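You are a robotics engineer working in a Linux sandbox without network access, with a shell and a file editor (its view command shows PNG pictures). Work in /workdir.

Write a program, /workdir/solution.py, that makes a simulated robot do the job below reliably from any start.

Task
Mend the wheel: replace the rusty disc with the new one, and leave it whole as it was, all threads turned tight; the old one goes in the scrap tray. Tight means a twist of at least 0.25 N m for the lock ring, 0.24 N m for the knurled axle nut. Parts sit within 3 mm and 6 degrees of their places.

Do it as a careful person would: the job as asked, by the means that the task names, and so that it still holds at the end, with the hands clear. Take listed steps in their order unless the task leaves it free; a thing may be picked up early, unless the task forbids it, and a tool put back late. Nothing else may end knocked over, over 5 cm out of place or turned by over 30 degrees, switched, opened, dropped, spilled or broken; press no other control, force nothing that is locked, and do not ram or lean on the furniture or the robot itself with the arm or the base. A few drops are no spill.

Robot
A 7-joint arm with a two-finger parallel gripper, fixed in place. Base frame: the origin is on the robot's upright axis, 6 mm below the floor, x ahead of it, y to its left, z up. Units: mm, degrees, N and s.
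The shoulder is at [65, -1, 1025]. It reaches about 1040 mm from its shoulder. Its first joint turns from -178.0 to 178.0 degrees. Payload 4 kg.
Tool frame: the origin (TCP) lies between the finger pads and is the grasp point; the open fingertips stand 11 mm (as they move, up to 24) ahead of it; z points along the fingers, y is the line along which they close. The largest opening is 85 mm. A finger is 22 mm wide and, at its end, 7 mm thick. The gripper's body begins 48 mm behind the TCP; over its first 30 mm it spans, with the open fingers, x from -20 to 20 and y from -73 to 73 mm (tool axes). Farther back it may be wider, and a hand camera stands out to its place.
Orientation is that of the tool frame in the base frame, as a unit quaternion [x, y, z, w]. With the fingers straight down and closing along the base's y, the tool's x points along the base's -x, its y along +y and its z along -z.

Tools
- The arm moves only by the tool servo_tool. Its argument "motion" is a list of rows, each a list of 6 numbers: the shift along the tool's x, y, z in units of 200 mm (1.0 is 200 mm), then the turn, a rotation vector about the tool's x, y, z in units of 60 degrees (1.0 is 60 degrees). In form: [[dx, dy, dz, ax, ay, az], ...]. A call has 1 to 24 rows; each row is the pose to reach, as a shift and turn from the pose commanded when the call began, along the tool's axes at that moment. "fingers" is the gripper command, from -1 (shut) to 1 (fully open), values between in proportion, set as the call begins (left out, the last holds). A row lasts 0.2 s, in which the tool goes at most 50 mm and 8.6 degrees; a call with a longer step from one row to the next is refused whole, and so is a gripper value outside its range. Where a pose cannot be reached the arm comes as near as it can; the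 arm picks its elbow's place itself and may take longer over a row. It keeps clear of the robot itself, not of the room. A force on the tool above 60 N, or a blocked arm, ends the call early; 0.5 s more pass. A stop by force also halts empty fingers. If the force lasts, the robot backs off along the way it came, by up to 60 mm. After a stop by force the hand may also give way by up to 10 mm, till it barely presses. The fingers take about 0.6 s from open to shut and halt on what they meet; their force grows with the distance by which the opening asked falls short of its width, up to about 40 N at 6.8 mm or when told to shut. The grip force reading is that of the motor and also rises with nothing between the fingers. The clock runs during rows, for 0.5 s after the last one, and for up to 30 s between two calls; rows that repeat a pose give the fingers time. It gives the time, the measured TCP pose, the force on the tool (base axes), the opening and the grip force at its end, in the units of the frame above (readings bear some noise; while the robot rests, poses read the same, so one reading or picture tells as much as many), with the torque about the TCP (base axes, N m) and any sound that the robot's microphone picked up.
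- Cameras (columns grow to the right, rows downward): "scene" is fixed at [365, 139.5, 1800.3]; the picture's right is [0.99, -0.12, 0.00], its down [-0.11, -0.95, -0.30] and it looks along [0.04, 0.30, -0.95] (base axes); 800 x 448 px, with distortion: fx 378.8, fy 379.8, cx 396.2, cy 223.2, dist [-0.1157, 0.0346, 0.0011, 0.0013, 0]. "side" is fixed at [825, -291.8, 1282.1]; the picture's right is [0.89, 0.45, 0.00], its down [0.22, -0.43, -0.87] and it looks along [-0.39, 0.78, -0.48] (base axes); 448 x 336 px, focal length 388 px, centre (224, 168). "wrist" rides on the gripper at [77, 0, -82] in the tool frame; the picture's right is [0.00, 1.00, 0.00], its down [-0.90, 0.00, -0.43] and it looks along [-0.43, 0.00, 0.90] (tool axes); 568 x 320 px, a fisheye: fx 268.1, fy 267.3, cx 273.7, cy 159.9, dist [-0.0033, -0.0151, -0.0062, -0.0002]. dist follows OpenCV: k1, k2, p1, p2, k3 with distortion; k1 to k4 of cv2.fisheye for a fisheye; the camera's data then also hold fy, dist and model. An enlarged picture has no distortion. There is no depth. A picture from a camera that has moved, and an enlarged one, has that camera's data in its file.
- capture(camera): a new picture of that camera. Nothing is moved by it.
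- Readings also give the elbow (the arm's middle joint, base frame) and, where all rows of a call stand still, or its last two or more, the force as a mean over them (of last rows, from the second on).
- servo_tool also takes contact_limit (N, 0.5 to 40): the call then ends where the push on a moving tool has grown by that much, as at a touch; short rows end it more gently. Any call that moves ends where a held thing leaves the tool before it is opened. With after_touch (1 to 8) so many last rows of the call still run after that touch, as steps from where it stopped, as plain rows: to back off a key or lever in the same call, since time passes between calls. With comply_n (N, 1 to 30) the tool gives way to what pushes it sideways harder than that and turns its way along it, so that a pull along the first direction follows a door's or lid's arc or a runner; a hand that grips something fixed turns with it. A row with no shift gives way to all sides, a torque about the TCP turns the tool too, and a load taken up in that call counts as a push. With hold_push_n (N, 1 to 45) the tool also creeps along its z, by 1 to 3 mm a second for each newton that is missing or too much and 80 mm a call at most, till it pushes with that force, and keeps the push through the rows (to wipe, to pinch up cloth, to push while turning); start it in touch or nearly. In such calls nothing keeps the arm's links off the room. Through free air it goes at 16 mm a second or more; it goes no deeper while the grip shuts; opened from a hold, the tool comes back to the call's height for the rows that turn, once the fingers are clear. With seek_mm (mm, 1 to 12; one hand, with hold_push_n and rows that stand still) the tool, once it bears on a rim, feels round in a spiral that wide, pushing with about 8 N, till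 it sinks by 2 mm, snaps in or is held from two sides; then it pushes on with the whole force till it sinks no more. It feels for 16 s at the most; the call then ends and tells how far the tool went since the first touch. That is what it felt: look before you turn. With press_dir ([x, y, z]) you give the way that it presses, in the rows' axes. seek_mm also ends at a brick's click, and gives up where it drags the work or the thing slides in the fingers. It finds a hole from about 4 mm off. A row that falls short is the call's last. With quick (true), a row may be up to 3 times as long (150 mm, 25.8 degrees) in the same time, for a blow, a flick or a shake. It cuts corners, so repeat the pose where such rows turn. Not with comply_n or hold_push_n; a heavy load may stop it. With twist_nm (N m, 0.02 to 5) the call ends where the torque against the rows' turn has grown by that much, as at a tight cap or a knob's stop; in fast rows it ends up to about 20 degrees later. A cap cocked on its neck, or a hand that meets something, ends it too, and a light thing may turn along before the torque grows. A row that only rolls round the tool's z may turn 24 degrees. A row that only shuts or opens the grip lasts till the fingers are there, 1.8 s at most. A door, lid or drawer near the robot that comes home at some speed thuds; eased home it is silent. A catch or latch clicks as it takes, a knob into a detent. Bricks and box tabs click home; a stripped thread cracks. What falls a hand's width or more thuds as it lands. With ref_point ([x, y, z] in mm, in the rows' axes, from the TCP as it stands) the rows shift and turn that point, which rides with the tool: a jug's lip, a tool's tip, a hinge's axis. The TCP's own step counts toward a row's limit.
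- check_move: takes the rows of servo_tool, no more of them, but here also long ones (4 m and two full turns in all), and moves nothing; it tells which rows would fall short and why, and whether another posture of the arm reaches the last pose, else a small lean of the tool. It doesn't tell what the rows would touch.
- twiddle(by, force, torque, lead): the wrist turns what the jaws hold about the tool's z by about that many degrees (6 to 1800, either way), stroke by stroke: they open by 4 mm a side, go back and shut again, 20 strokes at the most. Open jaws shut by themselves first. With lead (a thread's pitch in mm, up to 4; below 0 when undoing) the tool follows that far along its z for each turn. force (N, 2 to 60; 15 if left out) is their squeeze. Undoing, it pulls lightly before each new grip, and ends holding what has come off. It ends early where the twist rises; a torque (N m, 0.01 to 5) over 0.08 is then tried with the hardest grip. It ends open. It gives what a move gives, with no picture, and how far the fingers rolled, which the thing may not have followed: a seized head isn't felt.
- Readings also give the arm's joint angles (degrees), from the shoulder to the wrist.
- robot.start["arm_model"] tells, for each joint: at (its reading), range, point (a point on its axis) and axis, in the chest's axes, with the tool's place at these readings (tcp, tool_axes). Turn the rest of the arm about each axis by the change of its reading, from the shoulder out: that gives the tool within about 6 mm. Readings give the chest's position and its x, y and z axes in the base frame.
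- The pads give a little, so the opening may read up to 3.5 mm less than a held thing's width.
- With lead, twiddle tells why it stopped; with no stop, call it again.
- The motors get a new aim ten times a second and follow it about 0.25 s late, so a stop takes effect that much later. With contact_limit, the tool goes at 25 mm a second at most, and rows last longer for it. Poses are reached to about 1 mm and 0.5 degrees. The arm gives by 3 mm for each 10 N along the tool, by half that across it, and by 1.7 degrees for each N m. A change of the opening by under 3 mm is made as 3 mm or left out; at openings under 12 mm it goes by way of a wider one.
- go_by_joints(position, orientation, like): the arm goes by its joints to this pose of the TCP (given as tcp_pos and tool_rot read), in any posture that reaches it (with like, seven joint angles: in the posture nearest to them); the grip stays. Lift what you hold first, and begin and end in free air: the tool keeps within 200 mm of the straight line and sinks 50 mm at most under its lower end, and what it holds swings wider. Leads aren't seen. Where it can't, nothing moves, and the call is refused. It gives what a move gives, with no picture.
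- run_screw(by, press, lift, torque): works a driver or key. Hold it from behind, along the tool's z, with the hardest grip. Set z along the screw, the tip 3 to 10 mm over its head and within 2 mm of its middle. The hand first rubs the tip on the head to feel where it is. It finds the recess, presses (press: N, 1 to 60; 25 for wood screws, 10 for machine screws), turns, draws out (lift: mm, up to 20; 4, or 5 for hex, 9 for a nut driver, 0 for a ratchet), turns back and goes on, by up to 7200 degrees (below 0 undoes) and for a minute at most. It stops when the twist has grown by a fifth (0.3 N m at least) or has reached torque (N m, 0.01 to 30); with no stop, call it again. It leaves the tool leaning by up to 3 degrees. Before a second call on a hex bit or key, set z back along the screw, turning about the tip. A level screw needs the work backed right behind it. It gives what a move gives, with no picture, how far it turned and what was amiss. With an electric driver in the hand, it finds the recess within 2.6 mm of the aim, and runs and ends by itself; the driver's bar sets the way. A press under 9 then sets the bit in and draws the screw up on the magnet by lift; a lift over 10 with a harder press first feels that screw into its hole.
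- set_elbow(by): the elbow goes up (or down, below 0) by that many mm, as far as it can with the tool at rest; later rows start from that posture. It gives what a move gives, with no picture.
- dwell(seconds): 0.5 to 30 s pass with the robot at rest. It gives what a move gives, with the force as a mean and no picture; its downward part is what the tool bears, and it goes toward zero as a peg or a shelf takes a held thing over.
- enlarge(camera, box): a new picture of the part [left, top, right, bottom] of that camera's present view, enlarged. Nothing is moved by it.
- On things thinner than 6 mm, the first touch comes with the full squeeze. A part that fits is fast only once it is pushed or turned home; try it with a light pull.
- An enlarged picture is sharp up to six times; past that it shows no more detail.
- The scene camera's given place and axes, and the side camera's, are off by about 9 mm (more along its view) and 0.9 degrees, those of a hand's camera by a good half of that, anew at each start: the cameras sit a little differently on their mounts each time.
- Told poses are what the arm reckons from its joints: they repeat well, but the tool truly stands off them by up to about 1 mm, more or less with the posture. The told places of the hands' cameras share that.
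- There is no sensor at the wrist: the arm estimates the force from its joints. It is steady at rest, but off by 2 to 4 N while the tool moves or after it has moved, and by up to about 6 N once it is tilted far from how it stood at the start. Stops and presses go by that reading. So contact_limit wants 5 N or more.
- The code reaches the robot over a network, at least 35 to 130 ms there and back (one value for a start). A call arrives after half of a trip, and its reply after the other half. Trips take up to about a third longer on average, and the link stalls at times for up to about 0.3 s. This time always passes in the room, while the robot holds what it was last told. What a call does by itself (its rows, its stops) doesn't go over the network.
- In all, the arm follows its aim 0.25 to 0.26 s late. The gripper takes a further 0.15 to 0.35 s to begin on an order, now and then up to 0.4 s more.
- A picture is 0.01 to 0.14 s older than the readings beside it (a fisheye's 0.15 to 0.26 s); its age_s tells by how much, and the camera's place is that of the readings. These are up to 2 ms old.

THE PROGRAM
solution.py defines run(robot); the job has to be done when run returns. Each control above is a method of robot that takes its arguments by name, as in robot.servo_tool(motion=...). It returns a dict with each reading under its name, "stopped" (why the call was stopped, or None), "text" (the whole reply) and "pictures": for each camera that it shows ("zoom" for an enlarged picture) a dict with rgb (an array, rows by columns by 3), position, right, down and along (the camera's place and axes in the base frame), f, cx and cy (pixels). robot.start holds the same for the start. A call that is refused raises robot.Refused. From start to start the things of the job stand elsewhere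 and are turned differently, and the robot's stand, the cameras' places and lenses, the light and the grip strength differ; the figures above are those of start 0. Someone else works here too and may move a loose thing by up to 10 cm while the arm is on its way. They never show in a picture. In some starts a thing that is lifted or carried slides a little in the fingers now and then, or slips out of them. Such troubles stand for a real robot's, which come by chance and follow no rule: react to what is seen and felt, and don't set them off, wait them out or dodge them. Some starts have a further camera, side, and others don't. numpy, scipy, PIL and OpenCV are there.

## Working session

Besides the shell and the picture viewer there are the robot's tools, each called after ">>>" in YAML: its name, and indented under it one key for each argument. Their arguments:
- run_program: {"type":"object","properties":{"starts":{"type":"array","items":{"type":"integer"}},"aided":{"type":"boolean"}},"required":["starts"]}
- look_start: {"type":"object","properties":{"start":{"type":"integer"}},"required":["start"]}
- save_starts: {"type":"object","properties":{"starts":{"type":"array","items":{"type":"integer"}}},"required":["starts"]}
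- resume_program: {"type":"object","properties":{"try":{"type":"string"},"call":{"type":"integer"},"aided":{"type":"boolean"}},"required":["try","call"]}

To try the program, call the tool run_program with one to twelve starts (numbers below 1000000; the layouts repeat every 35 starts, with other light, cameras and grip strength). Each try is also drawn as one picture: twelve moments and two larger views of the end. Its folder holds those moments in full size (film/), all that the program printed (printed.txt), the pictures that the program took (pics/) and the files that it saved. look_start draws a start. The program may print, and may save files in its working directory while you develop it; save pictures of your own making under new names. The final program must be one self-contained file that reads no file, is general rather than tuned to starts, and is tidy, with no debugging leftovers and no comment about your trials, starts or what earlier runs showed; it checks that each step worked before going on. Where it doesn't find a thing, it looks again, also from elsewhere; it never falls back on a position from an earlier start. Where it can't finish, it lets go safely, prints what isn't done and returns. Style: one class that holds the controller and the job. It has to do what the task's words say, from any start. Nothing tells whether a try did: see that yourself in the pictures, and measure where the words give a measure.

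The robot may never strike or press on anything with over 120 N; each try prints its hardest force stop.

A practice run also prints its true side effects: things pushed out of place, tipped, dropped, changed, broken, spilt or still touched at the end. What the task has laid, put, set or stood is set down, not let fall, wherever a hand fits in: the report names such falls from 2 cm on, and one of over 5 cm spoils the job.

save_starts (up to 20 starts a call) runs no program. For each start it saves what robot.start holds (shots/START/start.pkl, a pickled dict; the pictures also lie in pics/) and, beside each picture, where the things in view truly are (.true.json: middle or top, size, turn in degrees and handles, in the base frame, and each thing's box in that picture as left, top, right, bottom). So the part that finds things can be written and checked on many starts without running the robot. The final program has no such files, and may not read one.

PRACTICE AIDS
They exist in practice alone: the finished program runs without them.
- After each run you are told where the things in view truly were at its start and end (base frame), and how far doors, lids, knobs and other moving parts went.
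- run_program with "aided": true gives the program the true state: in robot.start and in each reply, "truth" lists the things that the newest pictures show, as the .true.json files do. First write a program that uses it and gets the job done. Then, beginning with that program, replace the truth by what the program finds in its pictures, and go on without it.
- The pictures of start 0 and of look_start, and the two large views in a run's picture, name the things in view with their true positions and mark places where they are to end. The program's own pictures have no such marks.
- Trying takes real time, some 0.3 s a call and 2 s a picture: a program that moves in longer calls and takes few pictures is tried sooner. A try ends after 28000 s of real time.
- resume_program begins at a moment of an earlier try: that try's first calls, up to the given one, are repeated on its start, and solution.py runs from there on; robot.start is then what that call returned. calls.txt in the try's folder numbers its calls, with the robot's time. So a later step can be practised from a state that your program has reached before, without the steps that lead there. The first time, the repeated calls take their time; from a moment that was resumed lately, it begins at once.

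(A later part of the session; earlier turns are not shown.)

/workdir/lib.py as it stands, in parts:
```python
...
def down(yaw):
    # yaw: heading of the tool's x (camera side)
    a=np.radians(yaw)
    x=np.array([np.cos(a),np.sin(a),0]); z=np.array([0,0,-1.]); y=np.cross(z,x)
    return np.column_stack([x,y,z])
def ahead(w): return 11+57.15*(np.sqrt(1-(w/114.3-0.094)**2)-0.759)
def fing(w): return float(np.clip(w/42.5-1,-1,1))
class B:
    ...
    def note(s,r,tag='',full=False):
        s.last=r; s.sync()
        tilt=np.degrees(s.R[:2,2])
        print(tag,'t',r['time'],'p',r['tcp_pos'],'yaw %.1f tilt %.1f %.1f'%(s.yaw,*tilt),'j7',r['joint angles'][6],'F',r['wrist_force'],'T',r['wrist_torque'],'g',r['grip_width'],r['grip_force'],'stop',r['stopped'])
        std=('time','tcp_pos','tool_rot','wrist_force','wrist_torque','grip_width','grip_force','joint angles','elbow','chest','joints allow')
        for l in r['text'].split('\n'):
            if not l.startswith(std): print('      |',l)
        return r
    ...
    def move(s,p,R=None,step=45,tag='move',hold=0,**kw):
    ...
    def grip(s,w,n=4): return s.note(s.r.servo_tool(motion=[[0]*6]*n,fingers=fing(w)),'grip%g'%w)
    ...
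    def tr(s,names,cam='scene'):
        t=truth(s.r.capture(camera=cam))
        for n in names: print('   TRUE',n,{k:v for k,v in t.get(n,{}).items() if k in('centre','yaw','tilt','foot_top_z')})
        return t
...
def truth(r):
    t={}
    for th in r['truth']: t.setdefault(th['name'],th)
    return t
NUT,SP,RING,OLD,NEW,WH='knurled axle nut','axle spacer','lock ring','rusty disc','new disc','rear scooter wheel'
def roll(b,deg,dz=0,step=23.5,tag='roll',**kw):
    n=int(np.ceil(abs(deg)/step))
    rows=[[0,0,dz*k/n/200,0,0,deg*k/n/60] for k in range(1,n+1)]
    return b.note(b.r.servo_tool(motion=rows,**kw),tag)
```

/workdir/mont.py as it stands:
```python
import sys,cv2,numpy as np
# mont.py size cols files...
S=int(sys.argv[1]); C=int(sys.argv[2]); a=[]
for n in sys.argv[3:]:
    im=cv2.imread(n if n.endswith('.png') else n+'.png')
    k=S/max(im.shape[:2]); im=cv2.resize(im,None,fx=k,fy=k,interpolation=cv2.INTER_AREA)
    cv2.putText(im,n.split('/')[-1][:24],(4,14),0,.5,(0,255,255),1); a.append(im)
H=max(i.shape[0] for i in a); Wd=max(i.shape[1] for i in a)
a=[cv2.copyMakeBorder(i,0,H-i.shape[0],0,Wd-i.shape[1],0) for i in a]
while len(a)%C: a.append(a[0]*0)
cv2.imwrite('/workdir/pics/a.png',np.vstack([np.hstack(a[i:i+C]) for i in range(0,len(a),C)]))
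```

```bash
cd /workdir; cd runs/009_start0; cut -c1-190 printed.txt | grep -v "mean force" | head -42; python3 ../../mont.py 400 4 w_n0 w_n1 w_n2 w_n3 w_r0; tail -1 calls.txt
```

```text
move t 343.6 p [121.3, 719.3, 815.7] yaw 55.0 tilt -0.1 -0.1 j7 -24.8 F [0.3, -1.0, 0.1] T [0.16, 0.09, -0.13] g 66.7 0.0 stop None
move t 345.4 p [120.7, 719.8, 773.3] yaw 55.1 tilt -0.2 0.0 j7 -23.3 F [0.2, 0.4, 0.3] T [0.07, 0.13, -0.03] g 66.7 0.0 stop None
grip0 t 347.1 p [121.6, 719.6, 773.2] yaw 55.1 tilt -0.2 0.0 j7 -23.2 F [-0.5, 0.4, 0.2] T [-0.04, -0.14, 0.06] g 49.1 39.7 stop None
move t 348.5 p [121.2, 719.1, 806.9] yaw 54.6 tilt 0.4 -0.0 j7 -25.0 F [-0.4, -0.7, -4.9] T [0.15, 0.13, -0.1] g 49.1 39.9 stop None
move t 350.0 p [121.3, 688.0, 930.5] yaw 55.0 tilt -0.1 0.2 j7 -22.2 F [-1.0, 0.3, -3.3] T [-0.08, -0.1, -0.02] g 49.1 39.7 stop None
move t 352.3 p [436.1, 535.0, 930.4] yaw 53.7 tilt -0.2 -0.2 j7 12.3 F [-1.5, -0.1, -2.1] T [0.02, -0.18, 0.0] g 49.1 39.6 stop None
move t 355.3 p [435.5, 534.9, 871.7] yaw 53.7 tilt -0.0 0.3 j7 14.5 F [0.2, -1.4, -3.1] T [0.26, 0.18, 0.08] g 49.1 39.9 stop None
move t 358.6 p [437.0, 534.5, 841.1] yaw 54.1 tilt 0.3 0.3 j7 16.1 F [1.2, 0.0, -1.1] T [-0.01, 0.33, -0.02] g 49.1 39.7 stop stopped in row 13: the force on the tool changed by as much as w
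      | stopped in row 13: the force on the tool changed by as much as was asked; the commanded pose now lies on the row's line, as far along as the tool got
   TRUE new disc {'centre': [436.0, 535.0, 820.0], 'yaw': 123.0, 'tilt': 0, 'foot_top_z': [814.0, 827.0]}
grip66 t 360.0 p [437.0, 534.5, 841.2] yaw 54.1 tilt 0.3 0.3 j7 16.1 F [1.6, 0.4, -0.9] T [-0.02, 0.34, -0.02] g 65.9 0.0 stop None
move t 361.4 p [436.6, 535.3, 936.3] yaw 54.8 tilt -0.0 -0.2 j7 12.7 F [0.7, -0.3, -1.2] T [0.11, 0.23, -0.02] g 65.9 0.0 stop None
   TRUE new disc {'centre': [436.0, 535.0, 819.0], 'yaw': 123.0, 'tilt': 0, 'foot_top_z': [813.0, 825.0]}
move t 363.2 p [538.2, 359.8, 936.2] yaw 55.0 tilt -0.3 -0.0 j7 36.0 F [-0.1, 0.4, -0.8] T [0.04, 0.12, -0.07] g 65.9 0.1 stop None
move t 364.4 p [540.7, 358.6, 806.5] yaw 54.9 tilt -0.2 -0.2 j7 40.2 F [-1.1, 1.9, -0.4] T [-0.26, -0.11, -0.1] g 65.9 0.2 stop None
move t 365.9 p [538.4, 358.8, 770.7] yaw 54.9 tilt 0.3 0.2 j7 41.4 F [0.8, -0.4, 1.3] T [0.06, 0.16, -0.03] g 65.9 0.1 stop None
grip0 t 367.8 p [538.2, 358.9, 770.7] yaw 54.9 tilt 0.3 0.2 j7 41.3 F [0.5, -0.4, 1.0] T [0.06, 0.19, -0.02] g 40.5 40.0 stop None
move t 369.3 p [539.3, 358.4, 931.4] yaw 54.8 tilt 0.0 0.0 j7 36.4 F [-0.4, -0.8, -1.6] T [0.12, 0.0, -0.03] g 40.5 39.5 stop None
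move t 371.7 p [436.9, 535.1, 930.5] yaw 54.8 tilt 0.1 0.1 j7 13.3 F [0.6, 0.2, -1.7] T [0.0, 0.12, -0.06] g 40.5 39.9 stop None
move t 375.4 p [436.5, 535.6, 871.4] yaw 54.9 tilt 0.1 0.1 j7 15.6 F [-0.7, -1.3, 0.2] T [0.27, 0.05, -0.12] g 40.5 39.5 stop None
move t 378.2 p [436.6, 533.9, 852.6] yaw 54.8 tilt 0.0 0.0 j7 16.1 F [0.0, -1.8, -0.9] T [-0.02, 0.08, 0.03] g 40.5 39.6 stop stopped in row 11: the force on the tool changed by as much as w
      | stopped in row 11: the force on the tool changed by as much as was asked; the commanded pose now lies on the row's line, as far along as the tool got
   TRUE lock ring {'centre': [436.0, 535.0, 834.0], 'yaw': -125.0, 'tilt': 0, 'foot_top_z': [828.0, 840.0]}
roll t 381.4 p [436.7, 534.8, 852.9] yaw -140.8 tilt -0.2 -0.2 j7 140.8 F [1.6, -0.6, 1.4] T [0.12, 0.21, -0.6] g 42.1 35.7 stop None
   TRUE lock ring {'centre': [436.0, 535.0, 834.0], 'yaw': -123.0, 'tilt': 0, 'foot_top_z': [828.0, 840.0]}
roll t 391.5 p [436.9, 534.6, 852.2] yaw -110.0 tilt -0.1 -0.1 j7 -142.1 F [3.0, -1.3, 2.3] T [-0.02, 0.42, 0.01] g 42.1 36.0 stop None
   TRUE lock ring {'centre': [436.0, 535.0, 833.0], 'yaw': -92.0, 'tilt': 0, 'foot_top_z': [827.0, 839.0]}
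   TRUE rear scooter wheel {'centre': [436.0, 535.0, 818.0], 'yaw': -58.0, 'tilt': 0, 'foot_top_z': [746.0, 889.0]}
grip52 t 393.7 p [436.8, 534.6, 852.1] yaw -109.7 tilt -0.0 -0.2 j7 -141.9 F [0.4, -0.8, -0.5] T [0.15, 0.2, -0.1] g 51.6 0.0 stop None
move t 394.4 p [435.6, 535.6, 850.2] yaw -110.4 tilt -0.0 -0.2 j7 -142.5 F [-1.7, -1.1, -0.3] T [0.16, -0.16, -0.1] g 51.6 0.0 stop None
roll t 400.4 p [435.4, 534.9, 850.0] yaw -140.2 tilt -0.1 -0.0 j7 143.0 F [1.0, -0.9, -0.9] T [0.23, 0.2, 0.01] g 51.6 0.1 stop None
grip0 t 402.1 p [436.3, 534.6, 851.0] yaw -140.2 tilt -0.2 -0.5 j7 143.3 F [0.5, -1.2, 0.7] T [-0.21, -0.19, 0.07] g 42.1 39.4 stop None
roll t 407.9 p [436.6, 533.7, 850.2] yaw -110.7 tilt 0.2 -0.0 j7 -142.4 F [3.4, -1.7, -0.9] T [-0.11, 0.01, -0.08] g 41.6 39.3 stop None
   TRUE lock ring {'centre': [436.0, 535.0, 832.0], 'yaw': -61.0, 'tilt': 0, 'foot_top_z': [826.0, 838.0]}
   TRUE rear scooter wheel {'centre': [436.0, 535.0, 818.0], 'yaw': -58.0, 'tilt': 0, 'foot_top_z': [746.0, 889.0]}
grip52 t 409.5 p [435.2, 535.6, 849.0] yaw -110.2 tilt -0.3 0.1 j7 -142.3 F [0.0, -1.0, 1.2] T [0.17, 0.14, -0.14] g 52.9 0.0 stop None
move t 410.3 p [436.0, 534.3, 852.4] yaw -110.2 tilt 0.2 -0.0 j7 -142.1 F [0.9, 0.3, -1.0] T [0.0, 0.25, 0.02] g 52.9 0.2 stop None
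roll t 416.1 p [436.9, 534.4, 851.5] yaw -139.9 tilt 0.3 -0.0 j7 143.2 F [0.8, 0.4, -0.6] T [-0.04, 0.24, -0.06] g 52.9 0.1 stop None
grip0 t 417.8 p [436.4, 534.6, 852.7] yaw -140.3 tilt 0.1 0.0 j7 142.9 F [0.7, -0.6, 1.0] T [0.05, 0.23, -0.12] g 42.1 39.3 stop None
roll t 421.6 p [436.6, 535.2, 852.6] yaw 113.7 tilt 0.1 0.1 j7 57.4 F [-0.1, -0.2, 0.1] T [0.26, 0.08, 0.01] g 41.6 39.8 stop stopped in row 6: the torque grew by the amount asked; the comma
      | stopped in row 6: the torque grew by the amount asked; the commanded pose is now the measured one
   TRUE lock ring {'centre': [436.0, 535.0, 832.0], 'yaw': -167.0, 'tilt': 0, 'foot_top_z': [826.0, 838.0]}
259 421.7 s capture
```

```bash
cd /workdir; cat > body.py <<'E'
def curve(b,name):
    for i in range(9):
        roll(b,3 if i<6 else 10); t=truth(b.r.capture(camera='wrist')); print('    yaw',t[name]['yaw'],t[WH]['yaw'],t[name]['foot_top_z'])
def run(robot):
    b=B(robot)
    W=np.array([436.5,534.8]); z0=746; N=np.array([121,719.])
    at=lambda z,xy=W:[xy[0],xy[1],z0+z]
    h=np.degrees(np.arctan2(W[1],W[0]-60))
    curve(b,RING)
    b.grip(52,1)
    b.move(at(190),down(h))
    P=[200,660]
    b.move(at(190,P),down(h),fingers=fing(44))
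    b.move(at(60,P),down(h))
    b.move(at(8+24,P),down(h),step=10)
    b.grip(0,1)
    b.move(at(190,P),down(h))
    b.move(at(190),down(h))
    b.move(at(120),down(h),step=4,contact_limit=8)
    b.tr([SP],'wrist')
    b.grip(44,1)
    b.move(at(190),down(h))
    P=[239,600]
    b.move(at(190,P),down(h),fingers=fing(44))
    b.move(at(60,P),down(h))
    b.move(at(3+24,P),down(h),step=10)
    b.grip(0,1)
    b.move(at(185,P),down(h))
    b.move(at(185),down(h))
    roll(b,-165)
    b.move(at(140),down(b.yaw),step=3,contact_limit=8)
    b.tr([NUT],'wrist')
    for i in range(9):
        r=roll(b,330,1.37,twist_nm=0.2)
        t=b.tr([NUT],'wrist')
        if r['stopped']: break
        b.grip(44,1)
        b.move(at(t[NUT]['foot_top_z'][0]-z0+3+24),down(b.yaw))
        roll(b,-330)
        b.grip(0,1)
    curve(b,NUT)
    b.grip(44,1)
    b.move(at(200),down(b.yaw))
E
cat lib.py body.py > solution.py
```

```text
(no output)
```

>>> resume_program:
  try: "runs/009_start0"
  call: 259
  aided: true

```text
start 0: the program ran to its end; ended at 468 s after 68 calls; force stops 0; side effects: none; picture: runs/010_start0/film.png
truly, at the start (base frame, mm): rear scooter wheel middle [436.0, 535.0, 818.0], turned -58.0 degrees; new disc middle [261.0, 804.0, 752.0], turned 123.0 degrees; axle spacer middle [436.0, 535.0, 851.0], turned -58.0 degrees; lock ring middle [436.0, 535.0, 832.0], turned 171.0 degrees; knurled axle nut middle [436.0, 535.0, 870.0], turned 46.0 degrees; rusty disc middle [436.0, 535.0, 819.0], turned -58.0 degrees; scrap tray top [640.0, 230.0, 750.0], turned -67.0 degrees
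truly, at the end (base frame, mm): rear scooter wheel middle [427.0, 531.0, 818.0], turned -58.0 degrees; new disc middle [427.0, 531.0, 819.0], turned 123.0 degrees; axle spacer middle [200.0, 660.0, 758.0], turned -59.0 degrees; lock ring middle [427.0, 531.0, 831.0], turned -15.0 degrees; knurled axle nut middle [239.0, 600.0, 753.0], turned -75.0 degrees; rusty disc middle [638.0, 230.0, 756.0], turned -87.0 degrees; scrap tray top [640.0, 230.0, 750.0], turned -67.0 degrees; leaflet middle [734.0, 718.0, 879.0], turned -41.0 degrees; scrap tray middle [640.0, 230.0, 760.0], turned -67.0 degrees
changed by as much as was asked; the commanded pose now lies on the row's line, as far along as the tool got
   TRUE knurled axle nut {'centre': [239.0, 600.0, 753.0], 'yaw': -75.0, 'tilt': 0, 'foot_top_z': [746.0, 759.0]}
roll t 456.9 p [433.1, 527.3, 853.3] yaw -38.9 tilt 0.6 -0.2 j7 -84.5 F [1.6, 0.8, -1.7] T [-0.23, 0.4, -0.11] g 42.1 39.8 stop stopped in row 3: the torque grew by the amount asked; the commanded pose is now the measured one
      | stopped in row 3: the torque grew by the amount asked; the commanded pose is now the measured one
   TRUE knurled axle nut {'centre': [239.0, 600.0, 753.0], 'yaw': -75.0, 'tilt': 0, 'foot_top_z': [746.0, 759.0]}
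roll t 457.8 p [432.9, 527.1, 853.3] yaw -41.9 tilt 0.6 -0.4 j7 -87.3 F [-0.9, -0.3, -2.0] T [-0.13, 0.11, 0.09] g 42.1 40.4 stop None
    yaw -75.0 -58.0 [746.0, 759.0]
roll t 458.7 p [432.7, 526.9, 853.3] yaw -44.7 tilt 0.6 -0.4 j7 -89.8 F [-0.8, -1.7, -0.7] T [-0.2, 0.29, 0.02] g 42.1 40.1 stop None
    yaw -75.0 -58.0 [746.0, 759.0]
roll t 459.6 p [432.5, 526.5, 853.5] yaw -48.0 tilt 0.6 -0.4 j7 -92.9 F [-1.9, -3.2, -0.9] T [-0.02, 0.37, 0.12] g 42.1 39.5 stop None
    yaw -75.0 -58.0 [746.0, 759.0]
roll t 460.6 p [432.3, 526.3, 853.5] yaw -50.9 tilt 0.7 -0.4 j7 -95.5 F [-2.7, -3.3, -1.2] T [-0.06, 0.08, 0.08] g 42.1 39.7 stop None
    yaw -75.0 -58.0 [746.0, 759.0]
roll t 461.5 p [432.0, 526.1, 853.5] yaw -53.7 tilt 0.6 -0.4 j7 -98.1 F [-3.1, -3.9, -0.2] T [0.06, 0.16, 0.05] g 42.1 39.7 stop None
    yaw -75.0 -58.0 [746.0, 759.0]
roll t 462.4 p [431.8, 526.0, 853.6] yaw -56.6 tilt 0.6 -0.6 j7 -100.8 F [-3.9, -5.4, 0.2] T [0.04, 0.2, 0.09] g 42.1 39.7 stop None
    yaw -75.0 -58.0 [746.0, 759.0]
roll t 463.3 p [430.7, 525.4, 853.6] yaw -66.6 tilt 0.4 -0.7 j7 -110.0 F [-5.4, -6.8, 0.4] T [0.04, 0.2, 0.08] g 42.1 39.7 stop None
    yaw -75.0 -58.0 [746.0, 759.0]
roll t 464.2 p [429.9, 525.1, 853.4] yaw -76.6 tilt 0.3 -0.5 j7 -119.0 F [-5.0, -7.3, 1.0] T [-0.06, 0.52, 0.06] g 42.1 39.4 stop None
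    yaw -75.0 -58.0 [746.0, 759.0]
roll t 465.1 p [428.6, 524.9, 853.4] yaw -86.4 tilt 0.3 -0.6 j7 -128.0 F [-7.3, -7.0, 0.5] T [-0.11, 0.4, 0.09] g 42.1 40.3 stop None
    yaw -75.0 -58.0 [746.0, 759.0]
grip44 t 466.9 p [428.5, 525.0, 853.5] yaw -86.6 tilt 0.3 -0.6 j7 -128.3 F [1.4, 0.6, -1.9] T [0.06, 0.34, -0.01] g 43.5 0.1 stop None
      | mean force: [1.22, 0.58, -2.01]
move t 468.1 p [440.7, 535.9, 946.0] yaw -87.2 tilt 0.4 -0.1 j7 -132.1 F [0.1, -0.2, -1.1] T [0.13, 0.15, 0.03] g 43.5 0.0 stop None
```

```bash
cd /workdir; cd runs/010_start0; cut -c1-170 printed.txt | grep -v "mean force" | grep -v "^move t.*None" | grep -v "^grip" | head -72
```

```text
roll t 421.0 p [436.5, 534.1, 853.4] yaw -113.3 tilt 0.3 0.0 j7 -143.8 F [0.6, -0.9, -1.5] T [0.09, 0.0, -0.04] g 42.1 39.4 stop None
    yaw -35.0 -58.0 [825.0, 837.0]
roll t 422.0 p [436.4, 534.1, 853.4] yaw -116.0 tilt 0.3 0.0 j7 -146.4 F [-0.2, -0.9, -0.4] T [0.05, 0.06, -0.08] g 42.1 39.4 stop None
    yaw -38.0 -58.0 [825.0, 837.0]
roll t 422.9 p [436.4, 534.1, 853.4] yaw -119.1 tilt 0.3 0.0 j7 -149.4 F [0.7, 0.0, 0.1] T [0.02, 0.22, -0.08] g 42.1 39.4 stop None
    yaw -41.0 -58.0 [825.0, 837.0]
roll t 423.8 p [436.3, 534.2, 853.4] yaw -122.0 tilt 0.3 0.0 j7 -152.4 F [0.2, -0.4, 0.1] T [0.04, 0.1, -0.03] g 42.1 39.8 stop None
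    yaw -44.0 -58.0 [825.0, 837.0]
roll t 424.7 p [436.3, 534.2, 853.4] yaw -125.2 tilt 0.3 0.0 j7 -155.5 F [-0.3, 0.6, 0.3] T [0.0, -0.08, 0.04] g 42.1 39.7 stop None
    yaw -47.0 -58.0 [825.0, 837.0]
roll t 425.6 p [436.3, 534.2, 853.4] yaw -128.3 tilt 0.2 -0.1 j7 -158.5 F [0.6, 0.1, 0.1] T [0.1, 0.07, 0.02] g 42.1 39.5 stop None
    yaw -50.0 -58.0 [825.0, 837.0]
roll t 426.5 p [436.1, 534.3, 853.4] yaw -138.2 tilt 0.1 -0.1 j7 -168.1 F [1.4, 1.2, -2.2] T [0.03, 0.28, -0.1] g 42.1 39.4 stop None
    yaw -60.0 -58.0 [825.0, 837.0]
roll t 427.8 p [436.0, 534.4, 853.3] yaw -148.2 tilt 0.1 -0.1 j7 -175.4 F [1.5, -0.9, -0.7] T [0.08, 0.27, -0.04] g 42.1 39.2 stop None
    yaw -70.0 -58.0 [825.0, 837.0]
roll t 429.1 p [436.0, 534.5, 853.4] yaw -149.7 tilt 0.1 -0.1 j7 -175.2 F [1.6, 0.8, -0.4] T [-0.08, 0.39, -0.1] g 42.1 39.2 stop None
      | out of reach, approached as far as the arm can: row 1 (row 1: joint 7 at its end (1 is at the shoulder); short by 0.0 mm and 8.0 degrees)
    yaw -72.0 -58.0 [825.0, 837.0]
      | out of reach, approached as far as the arm can: row 1 (row 1: joint 7 at its end (1 is at the shoulder); short by 4.0 mm and 7.0 degrees)
      | out of reach, approached as far as the arm can: row 1 (row 1: joint 7 at its end (1 is at the shoulder); short by 14.0 mm and 8.0 degrees)
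      | out of reach, approached as far as the arm can: row 1 (row 1: joint 7 at its end (1 is at the shoulder); short by 14.0 mm and 8.0 degrees)
      | out of reach, approached as far as the arm can: row 1 (row 1: joint 7 at its end (1 is at the shoulder); short by 8.0 mm and 6.0 degrees)
      | out of reach, approached as far as the arm can: row 1 (row 1: joint 7 at its end (1 is at the shoulder); short by 8.0 mm and 5.0 degrees)
      | out of reach, approached as far as the arm can: row 1 (row 1: joint 7 at its end (1 is at the shoulder); short by 8.0 mm and 6.0 degrees)
      | out of reach, approached as far as the arm can: row 1 (row 1: joint 7 at its end (1 is at the shoulder); short by 8.0 mm and 6.0 degrees)
      | out of reach, approached as far as the arm can: row 1 (row 1: joint 7 at its end (1 is at the shoulder); short by 8.0 mm and 6.0 degrees)
      | out of reach, approached as far as the arm can: row 1 (row 1: joint 7 at its end (1 is at the shoulder); short by 8.0 mm and 6.0 degrees)
      | out of reach, approached as far as the arm can: row 1 (row 1: joint 7 at its end (1 is at the shoulder); short by 14.0 mm and 8.0 degrees)
      | out of reach, approached as far as the arm can: row 1 (row 1: joint 7 at its end (1 is at the shoulder); short by 4.0 mm and 8.0 degrees)
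      | out of reach, approached as far as the arm can: row 1 (row 1: joint 7 at its end (1 is at the shoulder); short by 1.0 mm and 8.0 degrees)
   TRUE axle spacer {'centre': [200.0, 660.0, 758.0], 'yaw': -59.0, 'tilt': 0, 'foot_top_z': [746.0, 770.0]}
      | out of reach, approached as far as the arm can: row 1 (row 1: joint 7 at its end (1 is at the shoulder); short by 6.0 mm and 7.0 degrees)
      | out of reach, approached as far as the arm can: row 1 (row 1: joint 7 at its end (1 is at the shoulder); short by 11.0 mm and 8.0 degrees)
      | out of reach, approached as far as the arm can: row 1 (row 1: joint 7 at its end (1 is at the shoulder); short by 10.0 mm and 8.0 degrees)
      | out of reach, approached as far as the arm can: row 1 (row 1: joint 7 at its end (1 is at the shoulder); short by 10.0 mm and 7.0 degrees)
      | out of reach, approached as far as the arm can: row 1 (row 1: joint 7 at its end (1 is at the shoulder); short by 11.0 mm and 8.0 degrees)
      | out of reach, approached as far as the arm can: row 1 (row 1: joint 7 at its end (1 is at the shoulder); short by 4.0 mm and 8.0 degrees)
roll t 453.8 p [436.3, 534.5, 853.7] yaw 13.4 tilt 1.4 0.5 j7 -50.6 F [11.9, 6.0, -1.8] T [0.33, -0.08, -0.12] g 42.1 39.8 stop None
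move t 455.0 p [434.2, 533.0, 853.5] yaw 13.4 tilt 1.1 0.2 j7 -50.3 F [0.0, -0.2, -1.4] T [0.05, 0.0, -0.07] g 42.1 40.0 stop stopped in row 3: the force on the tool chan
      | stopped in row 3: the force on the tool changed by as much as was asked; the commanded pose now lies on the row's line, as far along as the tool got
   TRUE knurled axle nut {'centre': [239.0, 600.0, 753.0], 'yaw': -75.0, 'tilt': 0, 'foot_top_z': [746.0, 759.0]}
roll t 456.9 p [433.1, 527.3, 853.3] yaw -38.9 tilt 0.6 -0.2 j7 -84.5 F [1.6, 0.8, -1.7] T [-0.23, 0.4, -0.11] g 42.1 39.8 stop stopped in row 3: the torque grew by the a
      | stopped in row 3: the torque grew by the amount asked; the commanded pose is now the measured one
   TRUE knurled axle nut {'centre': [239.0, 600.0, 753.0], 'yaw': -75.0, 'tilt': 0, 'foot_top_z': [746.0, 759.0]}
roll t 457.8 p [432.9, 527.1, 853.3] yaw -41.9 tilt 0.6 -0.4 j7 -87.3 F [-0.9, -0.3, -2.0] T [-0.13, 0.11, 0.09] g 42.1 40.4 stop None
    yaw -75.0 -58.0 [746.0, 759.0]
roll t 458.7 p [432.7, 526.9, 853.3] yaw -44.7 tilt 0.6 -0.4 j7 -89.8 F [-0.8, -1.7, -0.7] T [-0.2, 0.29, 0.02] g 42.1 40.1 stop None
    yaw -75.0 -58.0 [746.0, 759.0]
roll t 459.6 p [432.5, 526.5, 853.5] yaw -48.0 tilt 0.6 -0.4 j7 -92.9 F [-1.9, -3.2, -0.9] T [-0.02, 0.37, 0.12] g 42.1 39.5 stop None
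    yaw -75.0 -58.0 [746.0, 759.0]
roll t 460.6 p [432.3, 526.3, 853.5] yaw -50.9 tilt 0.7 -0.4 j7 -95.5 F [-2.7, -3.3, -1.2] T [-0.06, 0.08, 0.08] g 42.1 39.7 stop None
    yaw -75.0 -58.0 [746.0, 759.0]
roll t 461.5 p [432.0, 526.1, 853.5] yaw -53.7 tilt 0.6 -0.4 j7 -98.1 F [-3.1, -3.9, -0.2] T [0.06, 0.16, 0.05] g 42.1 39.7 stop None
    yaw -75.0 -58.0 [746.0, 759.0]
roll t 462.4 p [431.8, 526.0, 853.6] yaw -56.6 tilt 0.6 -0.6 j7 -100.8 F [-3.9, -5.4, 0.2] T [0.04, 0.2, 0.09] g 42.1 39.7 stop None
    yaw -75.0 -58.0 [746.0, 759.0]
roll t 463.3 p [430.7, 525.4, 853.6] yaw -66.6 tilt 0.4 -0.7 j7 -110.0 F [-5.4, -6.8, 0.4] T [0.04, 0.2, 0.08] g 42.1 39.7 stop None
    yaw -75.0 -58.0 [746.0, 759.0]
roll t 464.2 p [429.9, 525.1, 853.4] yaw -76.6 tilt 0.3 -0.5 j7 -119.0 F [-5.0, -7.3, 1.0] T [-0.06, 0.52, 0.06] g 42.1 39.4 stop None
    yaw -75.0 -58.0 [746.0, 759.0]
roll t 465.1 p [428.6, 524.9, 853.4] yaw -86.4 tilt 0.3 -0.6 j7 -128.0 F [-7.3, -7.0, 0.5] T [-0.11, 0.4, 0.09] g 42.1 40.3 stop None
    yaw -75.0 -58.0 [746.0, 759.0]
```

```bash
cd /workdir; cat > lib2.py <<'E'
def frame(yaw,lean=0.):
    return (Rot.from_euler('z',yaw,degrees=True)*Rot.from_euler('x',180,degrees=True)*Rot.from_euler('y',lean,degrees=True)).as_matrix()
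def wrap(a,period=360.): return (a+period/2)%period-period/2
class M(B):
    def __init__(s,robot):
        B.__init__(s,robot)
        s.cp=s.p.copy(); s.cR=s.R.copy()
        g=s.head(s.p)+s.last['joint angles'][6]; s.cy=g+wrap(s.yaw-g); s.cl=np.degrees(np.arcsin(s.R[2,0]))
    def head(s,p): return np.degrees(np.arctan2(p[1],p[0]-60))
    def send(s,poses,tag,**kw):
        rows=[]
        for p,y,l in poses:
            w=Rot.from_matrix(s.cR.T@frame(y,l)).as_rotvec(degrees=True)
            if abs(y-s.cy)>170:
                n=np.linalg.norm(w); u=w/n
                if u[2]*(s.cy-y)<0: w=w-360*u
            rows.append([*(s.cR.T@(np.array(p)-s.cp)/200),*(w/60)])
        r=s.note(s.r.servo_tool(motion=[[float(v) for v in x] for x in rows],**kw),tag)
        p,y,l=poses[-1]
        if r['stopped'] and "row's line" in r['stopped']:
            d=np.array(p)-s.cp; t=(s.p-s.cp)@d/(d@d); s.cp=s.cp+t*d; s.cy+=t*(y-s.cy); s.cl+=t*(l-s.cl); s.cR=frame(s.cy,s.cl)
        elif r['stopped'] or 'out of reach' in r['text']:
            s.cp=s.p.copy(); s.cR=s.R.copy(); g=s.head(s.p)+s.last['joint angles'][6]; s.cy=g+wrap(s.yaw-g)
        else: s.cp,s.cy,s.cl,s.cR=np.array(p,float),y,l,frame(y,l)
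        return r
    def go(s,p=None,yaw=None,lean=None,step=45,turn=8,tag='go',hold=0,**kw):
        p=s.cp if p is None else np.array(p,float); yaw=s.cy if yaw is None else yaw; lean=s.cl if lean is None else lean
        while True:
            n=max(1,int(np.ceil(max(np.linalg.norm(p-s.cp)/step,np.hypot(yaw-s.cy,lean-s.cl)/turn))))
            m=min(n,24)
            r=s.send([(s.cp+(p-s.cp)*k/n,s.cy+(yaw-s.cy)*k/n,s.cl+(lean-s.cl)*k/n) for k in range(1,m+1)],tag,**kw)
            if m==n or r['stopped'] or 'out of reach' in r['text']: return r
    def roll(s,deg,dz=0,**kw): return s.go(s.cp-[0,0,dz],s.cy-deg,turn=23,tag='roll',**kw)
E
cat > body.py <<'E'
def curve(b,name):
    for i in range(9):
        b.roll(3 if i<6 else 10); t=truth(b.r.capture(camera='wrist')); print('    yaw',t[name]['yaw'],t[WH]['yaw'],t[name]['foot_top_z'])
def run(robot):
    b=M(robot)
    W=np.array([436.6,534.7]); z0=746; N=np.array([121,719.])
    at=lambda z,xy=W:[xy[0],xy[1],z0+z]
    h=b.head(W)
    def drive(name,w,pitch):
      for i in range(9):
        r=b.roll(b.cy-(h-165),pitch*.9,twist_nm=0.35)
        t=b.tr([name],'wrist')
        if r['stopped']: break
        b.grip(w+11,1)
        b.go(at(t[name]['foot_top_z'][0]-z0+3+ahead(w)),lean=0)
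        b.roll(-330)
        b.grip(0,1)
      curve(b,name)
      b.grip(w+11,1)
      b.go(at(190),h,0)
    b.grip(52,1); b.go(at(105)); b.roll(b.cy-(h+165)); b.grip(0,1)
    drive(RING,41,1)
    P=[200,660]
    b.go(at(190,P),fingers=fing(44))
    b.go(at(60,P))
    b.go(at(8+24,P),step=10)
    b.grip(0,1)
    b.go(at(190,P))
    b.go(at(190))
    b.go(at(120),step=4,contact_limit=8)
    b.tr([SP],'wrist')
    b.grip(44,1)
    b.go(at(190))
    P=[239,600]
    b.go(at(190,P),fingers=fing(44))
    b.go(at(60,P))
    b.go(at(3+24,P),step=10)
    b.grip(0,1)
    b.go(at(185,P))
    b.go(at(185))
    b.roll(-165)
    b.go(at(140),step=3,contact_limit=8)
    b.tr([NUT],'wrist')
    drive(NUT,31,1.5)
E
cat lib.py lib2.py body.py > solution.py
```

```text
(no output)
```

>>> resume_program:
  try: "runs/009_start0"
  call: 259
  aided: true

```text
start 0: the program ran to its end; ended at 530 s after 82 calls; force stops 0; side effects: none; picture: runs/011_start0/film.png
truly, at the start (base frame, mm): rear scooter wheel middle [436.0, 535.0, 818.0], turned -58.0 degrees; new disc middle [261.0, 804.0, 752.0], turned 123.0 degrees; axle spacer middle [436.0, 535.0, 851.0], turned -58.0 degrees; lock ring middle [436.0, 535.0, 832.0], turned 171.0 degrees; knurled axle nut middle [436.0, 535.0, 870.0], turned 46.0 degrees; rusty disc middle [436.0, 535.0, 819.0], turned -58.0 degrees; scrap tray top [640.0, 230.0, 750.0], turned -67.0 degrees
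truly, at the end (base frame, mm): rear scooter wheel middle [461.0, 532.0, 818.0], turned -57.0 degrees; new disc middle [461.0, 532.0, 819.0], turned 124.0 degrees; axle spacer middle [206.0, 560.0, 761.0], turned -47.0 degrees; lock ring middle [461.0, 532.0, 831.0], turned -141.0 degrees; knurled axle nut middle [370.0, 552.0, 801.0], turned -173.0 degrees; rusty disc middle [638.0, 230.0, 756.0], turned -87.0 degrees; scrap tray top [640.0, 230.0, 750.0], turned -67.0 degrees; leaflet middle [734.0, 718.0, 879.0], turned -41.0 degrees; scrap tray middle [640.0, 230.0, 760.0], turned -67.0 degrees
w 159.7 tilt 0.5 1.1 j7 99.3 F [0.5, -2.1, 0.4] T [0.13, 0.05, 0.0] g 0.0 31.9 stop stopped in row 3: the held thing left the tool; the commanded pose is now the measured one
      | stops so far: 1
      | stopped in row 3: the held thing left the tool; the commanded pose is now the measured one
   TRUE knurled axle nut {'centre': [371.0, 553.0, 801.0], 'yaw': -173.0, 'tilt': 130, 'foot_top_z': [785.0, 817.0]}
roll t 518.1 p [446.8, 539.8, 863.2] yaw 156.8 tilt -0.2 0.3 j7 97.0 F [-0.9, 0.2, 0.2] T [-0.04, -0.06, -0.02] g 0.0 31.7 stop None
      | stops so far: 1
    yaw -173.0 -57.0 [785.0, 817.0]
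roll t 519.1 p [446.3, 539.9, 863.3] yaw 153.8 tilt -0.2 0.1 j7 94.1 F [1.4, 3.7, -1.7] T [-0.19, 0.25, 0.09] g 0.0 32.1 stop None
      | stops so far: 1
    yaw -173.0 -57.0 [785.0, 817.0]
roll t 520.0 p [446.0, 540.5, 863.4] yaw 150.7 tilt -0.2 -0.2 j7 91.3 F [0.2, 3.4, -3.4] T [-0.11, 0.19, 0.03] g 0.0 32.3 stop None
      | stops so far: 1
    yaw -173.0 -57.0 [785.0, 817.0]
roll t 520.9 p [446.5, 541.1, 863.4] yaw 148.0 tilt -0.2 -0.2 j7 88.7 F [0.8, 4.6, -1.3] T [-0.14, 0.18, -0.04] g 0.0 32.4 stop None
      | stops so far: 1
    yaw -173.0 -57.0 [785.0, 817.0]
roll t 521.8 p [446.2, 541.6, 863.5] yaw 144.6 tilt -0.2 0.1 j7 85.7 F [1.5, 6.0, -2.2] T [-0.14, 0.14, -0.09] g 0.0 32.4 stop None
      | stops so far: 1
    yaw -173.0 -57.0 [785.0, 817.0]
roll t 522.7 p [446.5, 542.3, 863.5] yaw 141.8 tilt -0.3 -0.1 j7 83.0 F [1.4, 5.7, -1.4] T [-0.01, 0.19, -0.06] g 0.0 31.9 stop None
      | stops so far: 1
    yaw -173.0 -57.0 [785.0, 817.0]
roll t 523.6 p [445.5, 542.8, 863.6] yaw 132.1 tilt -0.2 -0.2 j7 73.9 F [-0.3, 6.3, -2.9] T [-0.15, -0.02, 0.02] g 0.0 32.5 stop None
      | stops so far: 1
    yaw -173.0 -57.0 [785.0, 817.0]
roll t 524.6 p [445.6, 544.6, 863.9] yaw 122.0 tilt -0.3 0.0 j7 64.4 F [2.2, 10.2, -1.6] T [-0.17, 0.05, 0.15] g 0.0 32.3 stop None
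      | stops so far: 1
    yaw -173.0 -57.0 [785.0, 817.0]
roll t 525.5 p [445.7, 545.9, 864.6] yaw 112.3 tilt -0.3 0.0 j7 55.4 F [3.8, 14.1, -3.1] T [-0.23, 0.23, 0.27] g 0.0 32.6 stop None
      | stops so far: 1
    yaw -173.0 -57.0 [785.0, 817.0]
grip42 t 527.4 p [445.9, 545.1, 864.5] yaw 112.4 tilt -0.3 0.0 j7 55.6 F [-0.4, 0.3, -1.1] T [-0.04, 0.02, -0.02] g 41.6 0.1 stop None
      | mean force: [-0.2, 0.55, -1.91]
      | stops so far: 1
go t 530.0 p [437.3, 534.0, 935.3] yaw 54.8 tilt -0.3 -0.0 j7 1.5 F [-1.0, 0.5, -0.9] T [-0.03, -0.06, 0.01] g 41.6 0.0 stop None
      | stops so far: 1
```

```bash
cd /workdir; cd runs/011_start0; cut -c1-170 printed.txt | grep -v "mean force" | grep -v "^go t.*None" | grep -v "^grip" | head -52
```

```text
roll t 427.9 p [437.0, 535.1, 851.3] yaw -140.0 tilt -0.0 0.1 j7 139.6 F [-1.7, -0.1, -1.8] T [0.09, -0.22, -0.06] g 52.4 0.1 stop None
roll t 432.0 p [436.0, 536.3, 851.1] yaw 121.8 tilt -0.3 0.4 j7 65.5 F [2.2, 3.4, -0.9] T [-0.25, 0.45, -0.28] g 41.3 37.9 stop stopped in row 6: the torque grew by the a
      | stopped in row 6: the torque grew by the amount asked; the commanded pose is now the measured one
   TRUE lock ring {'centre': [436.0, 535.0, 831.0], 'yaw': -123.0, 'tilt': 0, 'foot_top_z': [825.0, 837.0]}
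roll t 432.9 p [436.3, 535.8, 851.1] yaw 119.6 tilt 0.2 0.0 j7 63.2 F [1.7, 0.4, -1.5] T [0.43, 0.36, 0.01] g 40.8 36.8 stop None
    yaw -123.0 -58.0 [825.0, 837.0]
roll t 433.8 p [436.7, 535.4, 850.8] yaw 116.9 tilt 0.1 0.2 j7 60.7 F [0.1, 2.0, -2.4] T [0.17, 0.03, 0.28] g 40.8 35.7 stop None
    yaw -124.0 -58.0 [825.0, 837.0]
roll t 434.8 p [436.8, 535.2, 850.8] yaw 114.3 tilt 0.2 0.3 j7 58.4 F [0.9, 1.4, -2.3] T [0.25, 0.07, 0.32] g 40.8 36.2 stop None
    yaw -126.0 -58.0 [825.0, 837.0]
roll t 435.7 p [436.8, 535.2, 850.8] yaw 111.1 tilt 0.2 0.1 j7 55.3 F [-0.3, -0.4, -0.3] T [0.22, 0.03, 0.33] g 40.5 36.2 stop None
    yaw -129.0 -58.0 [825.0, 837.0]
roll t 436.6 p [436.9, 535.2, 850.8] yaw 108.3 tilt 0.2 0.1 j7 52.8 F [0.9, 0.5, -2.0] T [-0.14, 0.31, 0.49] g 40.5 36.0 stop None
    yaw -131.0 -58.0 [825.0, 837.0]
roll t 437.5 p [436.9, 535.3, 850.8] yaw 105.8 tilt 0.3 0.0 j7 50.4 F [0.4, 0.4, -1.2] T [-0.1, 0.1, 0.58] g 40.8 35.7 stop None
    yaw -133.0 -58.0 [825.0, 837.0]
roll t 438.6 p [437.0, 535.3, 850.7] yaw 95.8 tilt 0.2 0.0 j7 41.5 F [0.5, -0.9, -1.2] T [0.11, 0.14, 0.76] g 41.3 36.7 stop None
    yaw -141.0 -58.0 [825.0, 837.0]
roll t 439.5 p [436.9, 534.7, 850.9] yaw 85.4 tilt 0.1 0.1 j7 31.9 F [-0.4, -1.1, -1.1] T [0.13, 0.08, 0.5] g 42.1 39.7 stop None
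    yaw -141.0 -58.0 [825.0, 837.0]
roll t 440.4 p [437.0, 534.7, 851.0] yaw 75.0 tilt 0.0 0.2 j7 22.5 F [-0.2, 0.8, -0.9] T [-0.08, 0.14, 0.11] g 41.6 38.3 stop None
    yaw -141.0 -58.0 [825.0, 837.0]
go t 452.9 p [318.4, 593.7, 935.6] yaw 55.5 tilt 0.2 0.1 j7 -7.6 F [0.1, 0.1, -2.6] T [0.04, 0.24, -0.05] g 0.0 31.9 stop stopped in row 4: the held thing left the tool; 
      | heard: thud
      | stopped in row 4: the held thing left the tool; the commanded pose is now the measured one
go t 461.4 p [420.1, 543.1, 874.6] yaw 55.8 tilt 0.3 0.2 j7 2.8 F [0.0, 0.5, -1.0] T [-0.06, 0.17, 0.03] g 0.0 32.0 stop stopped in row 12: the force on the tool changed 
      | stopped in row 12: the force on the tool changed by as much as was asked; the commanded pose now lies on the row's line, as far along as the tool got
   TRUE axle spacer {'centre': [206.0, 560.0, 761.0], 'yaw': -47.0, 'tilt': 90, 'foot_top_z': [741.0, 782.0]}
roll t 478.7 p [437.6, 534.4, 930.7] yaw -139.6 tilt -0.0 0.1 j7 145.8 F [-0.2, -0.1, -1.3] T [-0.03, 0.08, -0.06] g 32.1 39.3 stop None
go t 481.3 p [436.1, 535.6, 912.6] yaw -139.8 tilt -0.1 0.1 j7 144.7 F [-1.4, -0.2, 0.9] T [0.0, 0.18, 0.04] g 32.1 39.3 stop stopped in row 10: the force on the tool cha
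      | stopped in row 10: the force on the tool changed by as much as was asked; the commanded pose now lies on the row's line, as far along as the tool got
   TRUE knurled axle nut {'centre': [435.0, 535.0, 892.0], 'yaw': 90.0, 'tilt': 0, 'foot_top_z': [886.0, 899.0]}
roll t 487.4 p [436.3, 536.5, 912.9] yaw -110.2 tilt -0.0 0.3 j7 -145.8 F [-1.8, 1.8, 0.3] T [0.08, -0.05, -0.12] g 32.1 39.7 stop None
   TRUE knurled axle nut {'centre': [435.0, 536.0, 892.0], 'yaw': 119.0, 'tilt': 0, 'foot_top_z': [886.0, 899.0]}
roll t 496.1 p [437.3, 534.4, 912.2] yaw -140.1 tilt -0.1 0.1 j7 145.0 F [-0.1, -0.8, -0.1] T [0.14, 0.06, 0.02] g 42.1 0.0 stop None
roll t 503.6 p [436.4, 534.6, 910.7] yaw -110.3 tilt 0.0 0.2 j7 -142.9 F [0.0, 0.7, -1.7] T [-0.13, 0.09, 0.0] g 0.0 27.4 stop None
   TRUE knurled axle nut {'centre': [363.0, 540.0, 802.0], 'yaw': -153.0, 'tilt': 116, 'foot_top_z': [782.0, 823.0]}
go t 507.6 p [454.5, 527.9, 849.4] yaw -111.1 tilt 0.7 0.9 j7 -139.4 F [-0.3, -3.0, 5.5] T [-0.08, 0.2, -0.09] g 48.9 15.8 stop stopped in row 3: the arm was blocked (han
      | stops so far: 1
      | stopped in row 3: the arm was blocked (hand on something outside); the commanded pose is now the measured one
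roll t 513.4 p [448.1, 524.7, 850.3] yaw -141.2 tilt 0.0 -0.7 j7 143.2 F [-14.2, -15.9, 6.6] T [-0.19, -0.08, -0.19] g 44.8 4.1 stop None
      | stops so far: 1
      | stops so far: 1
roll t 517.2 p [446.2, 539.6, 863.3] yaw 159.7 tilt 0.5 1.1 j7 99.3 F [0.5, -2.1, 0.4] T [0.13, 0.05, 0.0] g 0.0 31.9 stop stopped in row 3: the held thing left the tool;
      | stops so far: 1
      | stopped in row 3: the held thing left the tool; the commanded pose is now the measured one
   TRUE knurled axle nut {'centre': [371.0, 553.0, 801.0], 'yaw': -173.0, 'tilt': 130, 'foot_top_z': [785.0, 817.0]}
roll t 518.1 p [446.8, 539.8, 863.2] yaw 156.8 tilt -0.2 0.3 j7 97.0 F [-0.9, 0.2, 0.2] T [-0.04, -0.06, -0.02] g 0.0 31.7 stop None
      | stops so far: 1
    yaw -173.0 -57.0 [785.0, 817.0]
roll t 519.1 p [446.3, 539.9, 863.3] yaw 153.8 tilt -0.2 0.1 j7 94.1 F [1.4, 3.7, -1.7] T [-0.19, 0.25, 0.09] g 0.0 32.1 stop None
      | stops so far: 1
```

```bash
cd /workdir; python3 mont.py 568 3 runs/006_start0/w_nut runs/007_start0/w_ring runs/006_start0/w_sp3 runs/009_start0/w_n0 runs/009_start0/w_n1 runs/009_start0/w_n3; python3 - <<'E'
import pickle,numpy as np
for i in range(8):
    s=pickle.load(open(f'shots/{i}/start.pkl','rb')); p=s['pictures']['wrist']; A=np.array(s['arm_model']['tool_axes']); 
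    from scipy.spatial.transform import Rotation as Rot
    R=Rot.from_quat(s['tool_rot']).as_matrix()
    print(np.round(R.T@(p['position']-s['tcp_pos']),2),np.round(R.T@p['along'],4),np.round(R.T@p['right'],4),p['f'],p['cx'],p['cy'],p['dist'], np.abs(A.T-R).max().round(4))
E
```

```text
[ 76.44   0.41 -80.95] [-0.429  -0.001   0.9034] [5.0e-04 1.0e+00 1.3e-03] 268.1 273.7 159.9 [-0.0033 -0.0151 -0.0062 -0.0002] 0.001
[ 76.5    0.29 -81.  ] [-0.4301  0.0022  0.9028] [ 0.0028  1.     -0.0011] 268.1 273.7 159.9 [-0.0033 -0.0151 -0.0062 -0.0002] 0.0005
[ 76.4   0.4 -80.8] [-4.293e-01 -3.000e-04  9.032e-01] [1.e-03 1.e+00 8.e-04] 268.1 273.7 159.9 [-0.0033 -0.0151 -0.0062 -0.0002] 0.0005
[ 76.3    0.54 -80.8 ] [-0.4303  0.0011  0.9027] [ 1.4e-03  1.0e+00 -6.0e-04] 268.1 273.7 159.9 [-0.0033 -0.0151 -0.0062 -0.0002] 0.0008
[ 76.4   0.4 -80.7] [-4.314e-01 -3.000e-04  9.022e-01] [0.0016 1.     0.0012] 268.1 273.7 159.9 [-0.0033 -0.0151 -0.0062 -0.0002] 0.0007
[ 7.63e+01  6.00e-02 -8.09e+01] [-4.291e-01 -7.000e-04  9.032e-01] [-1.e-04  1.e+00  6.e-04] 268.1 273.7 159.9 [-0.0033 -0.0151 -0.0062 -0.0002] 0.001
[ 76.4    0.55 -81.3 ] [-4.289e-01 -1.000e-04  9.033e-01] [-4.e-04  1.e+00 -1.e-04] 268.1 273.7 159.9 [-0.0033 -0.0151 -0.0062 -0.0002] 0.0007
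[ 76.7    0.71 -80.8 ] [-4.305e-01  5.000e-04  9.025e-01] [ 4.e-04  1.e+00 -4.e-04] 268.1 273.7 159.9 [-0.0033 -0.0151 -0.0062 -0.0002] 0.0009
```

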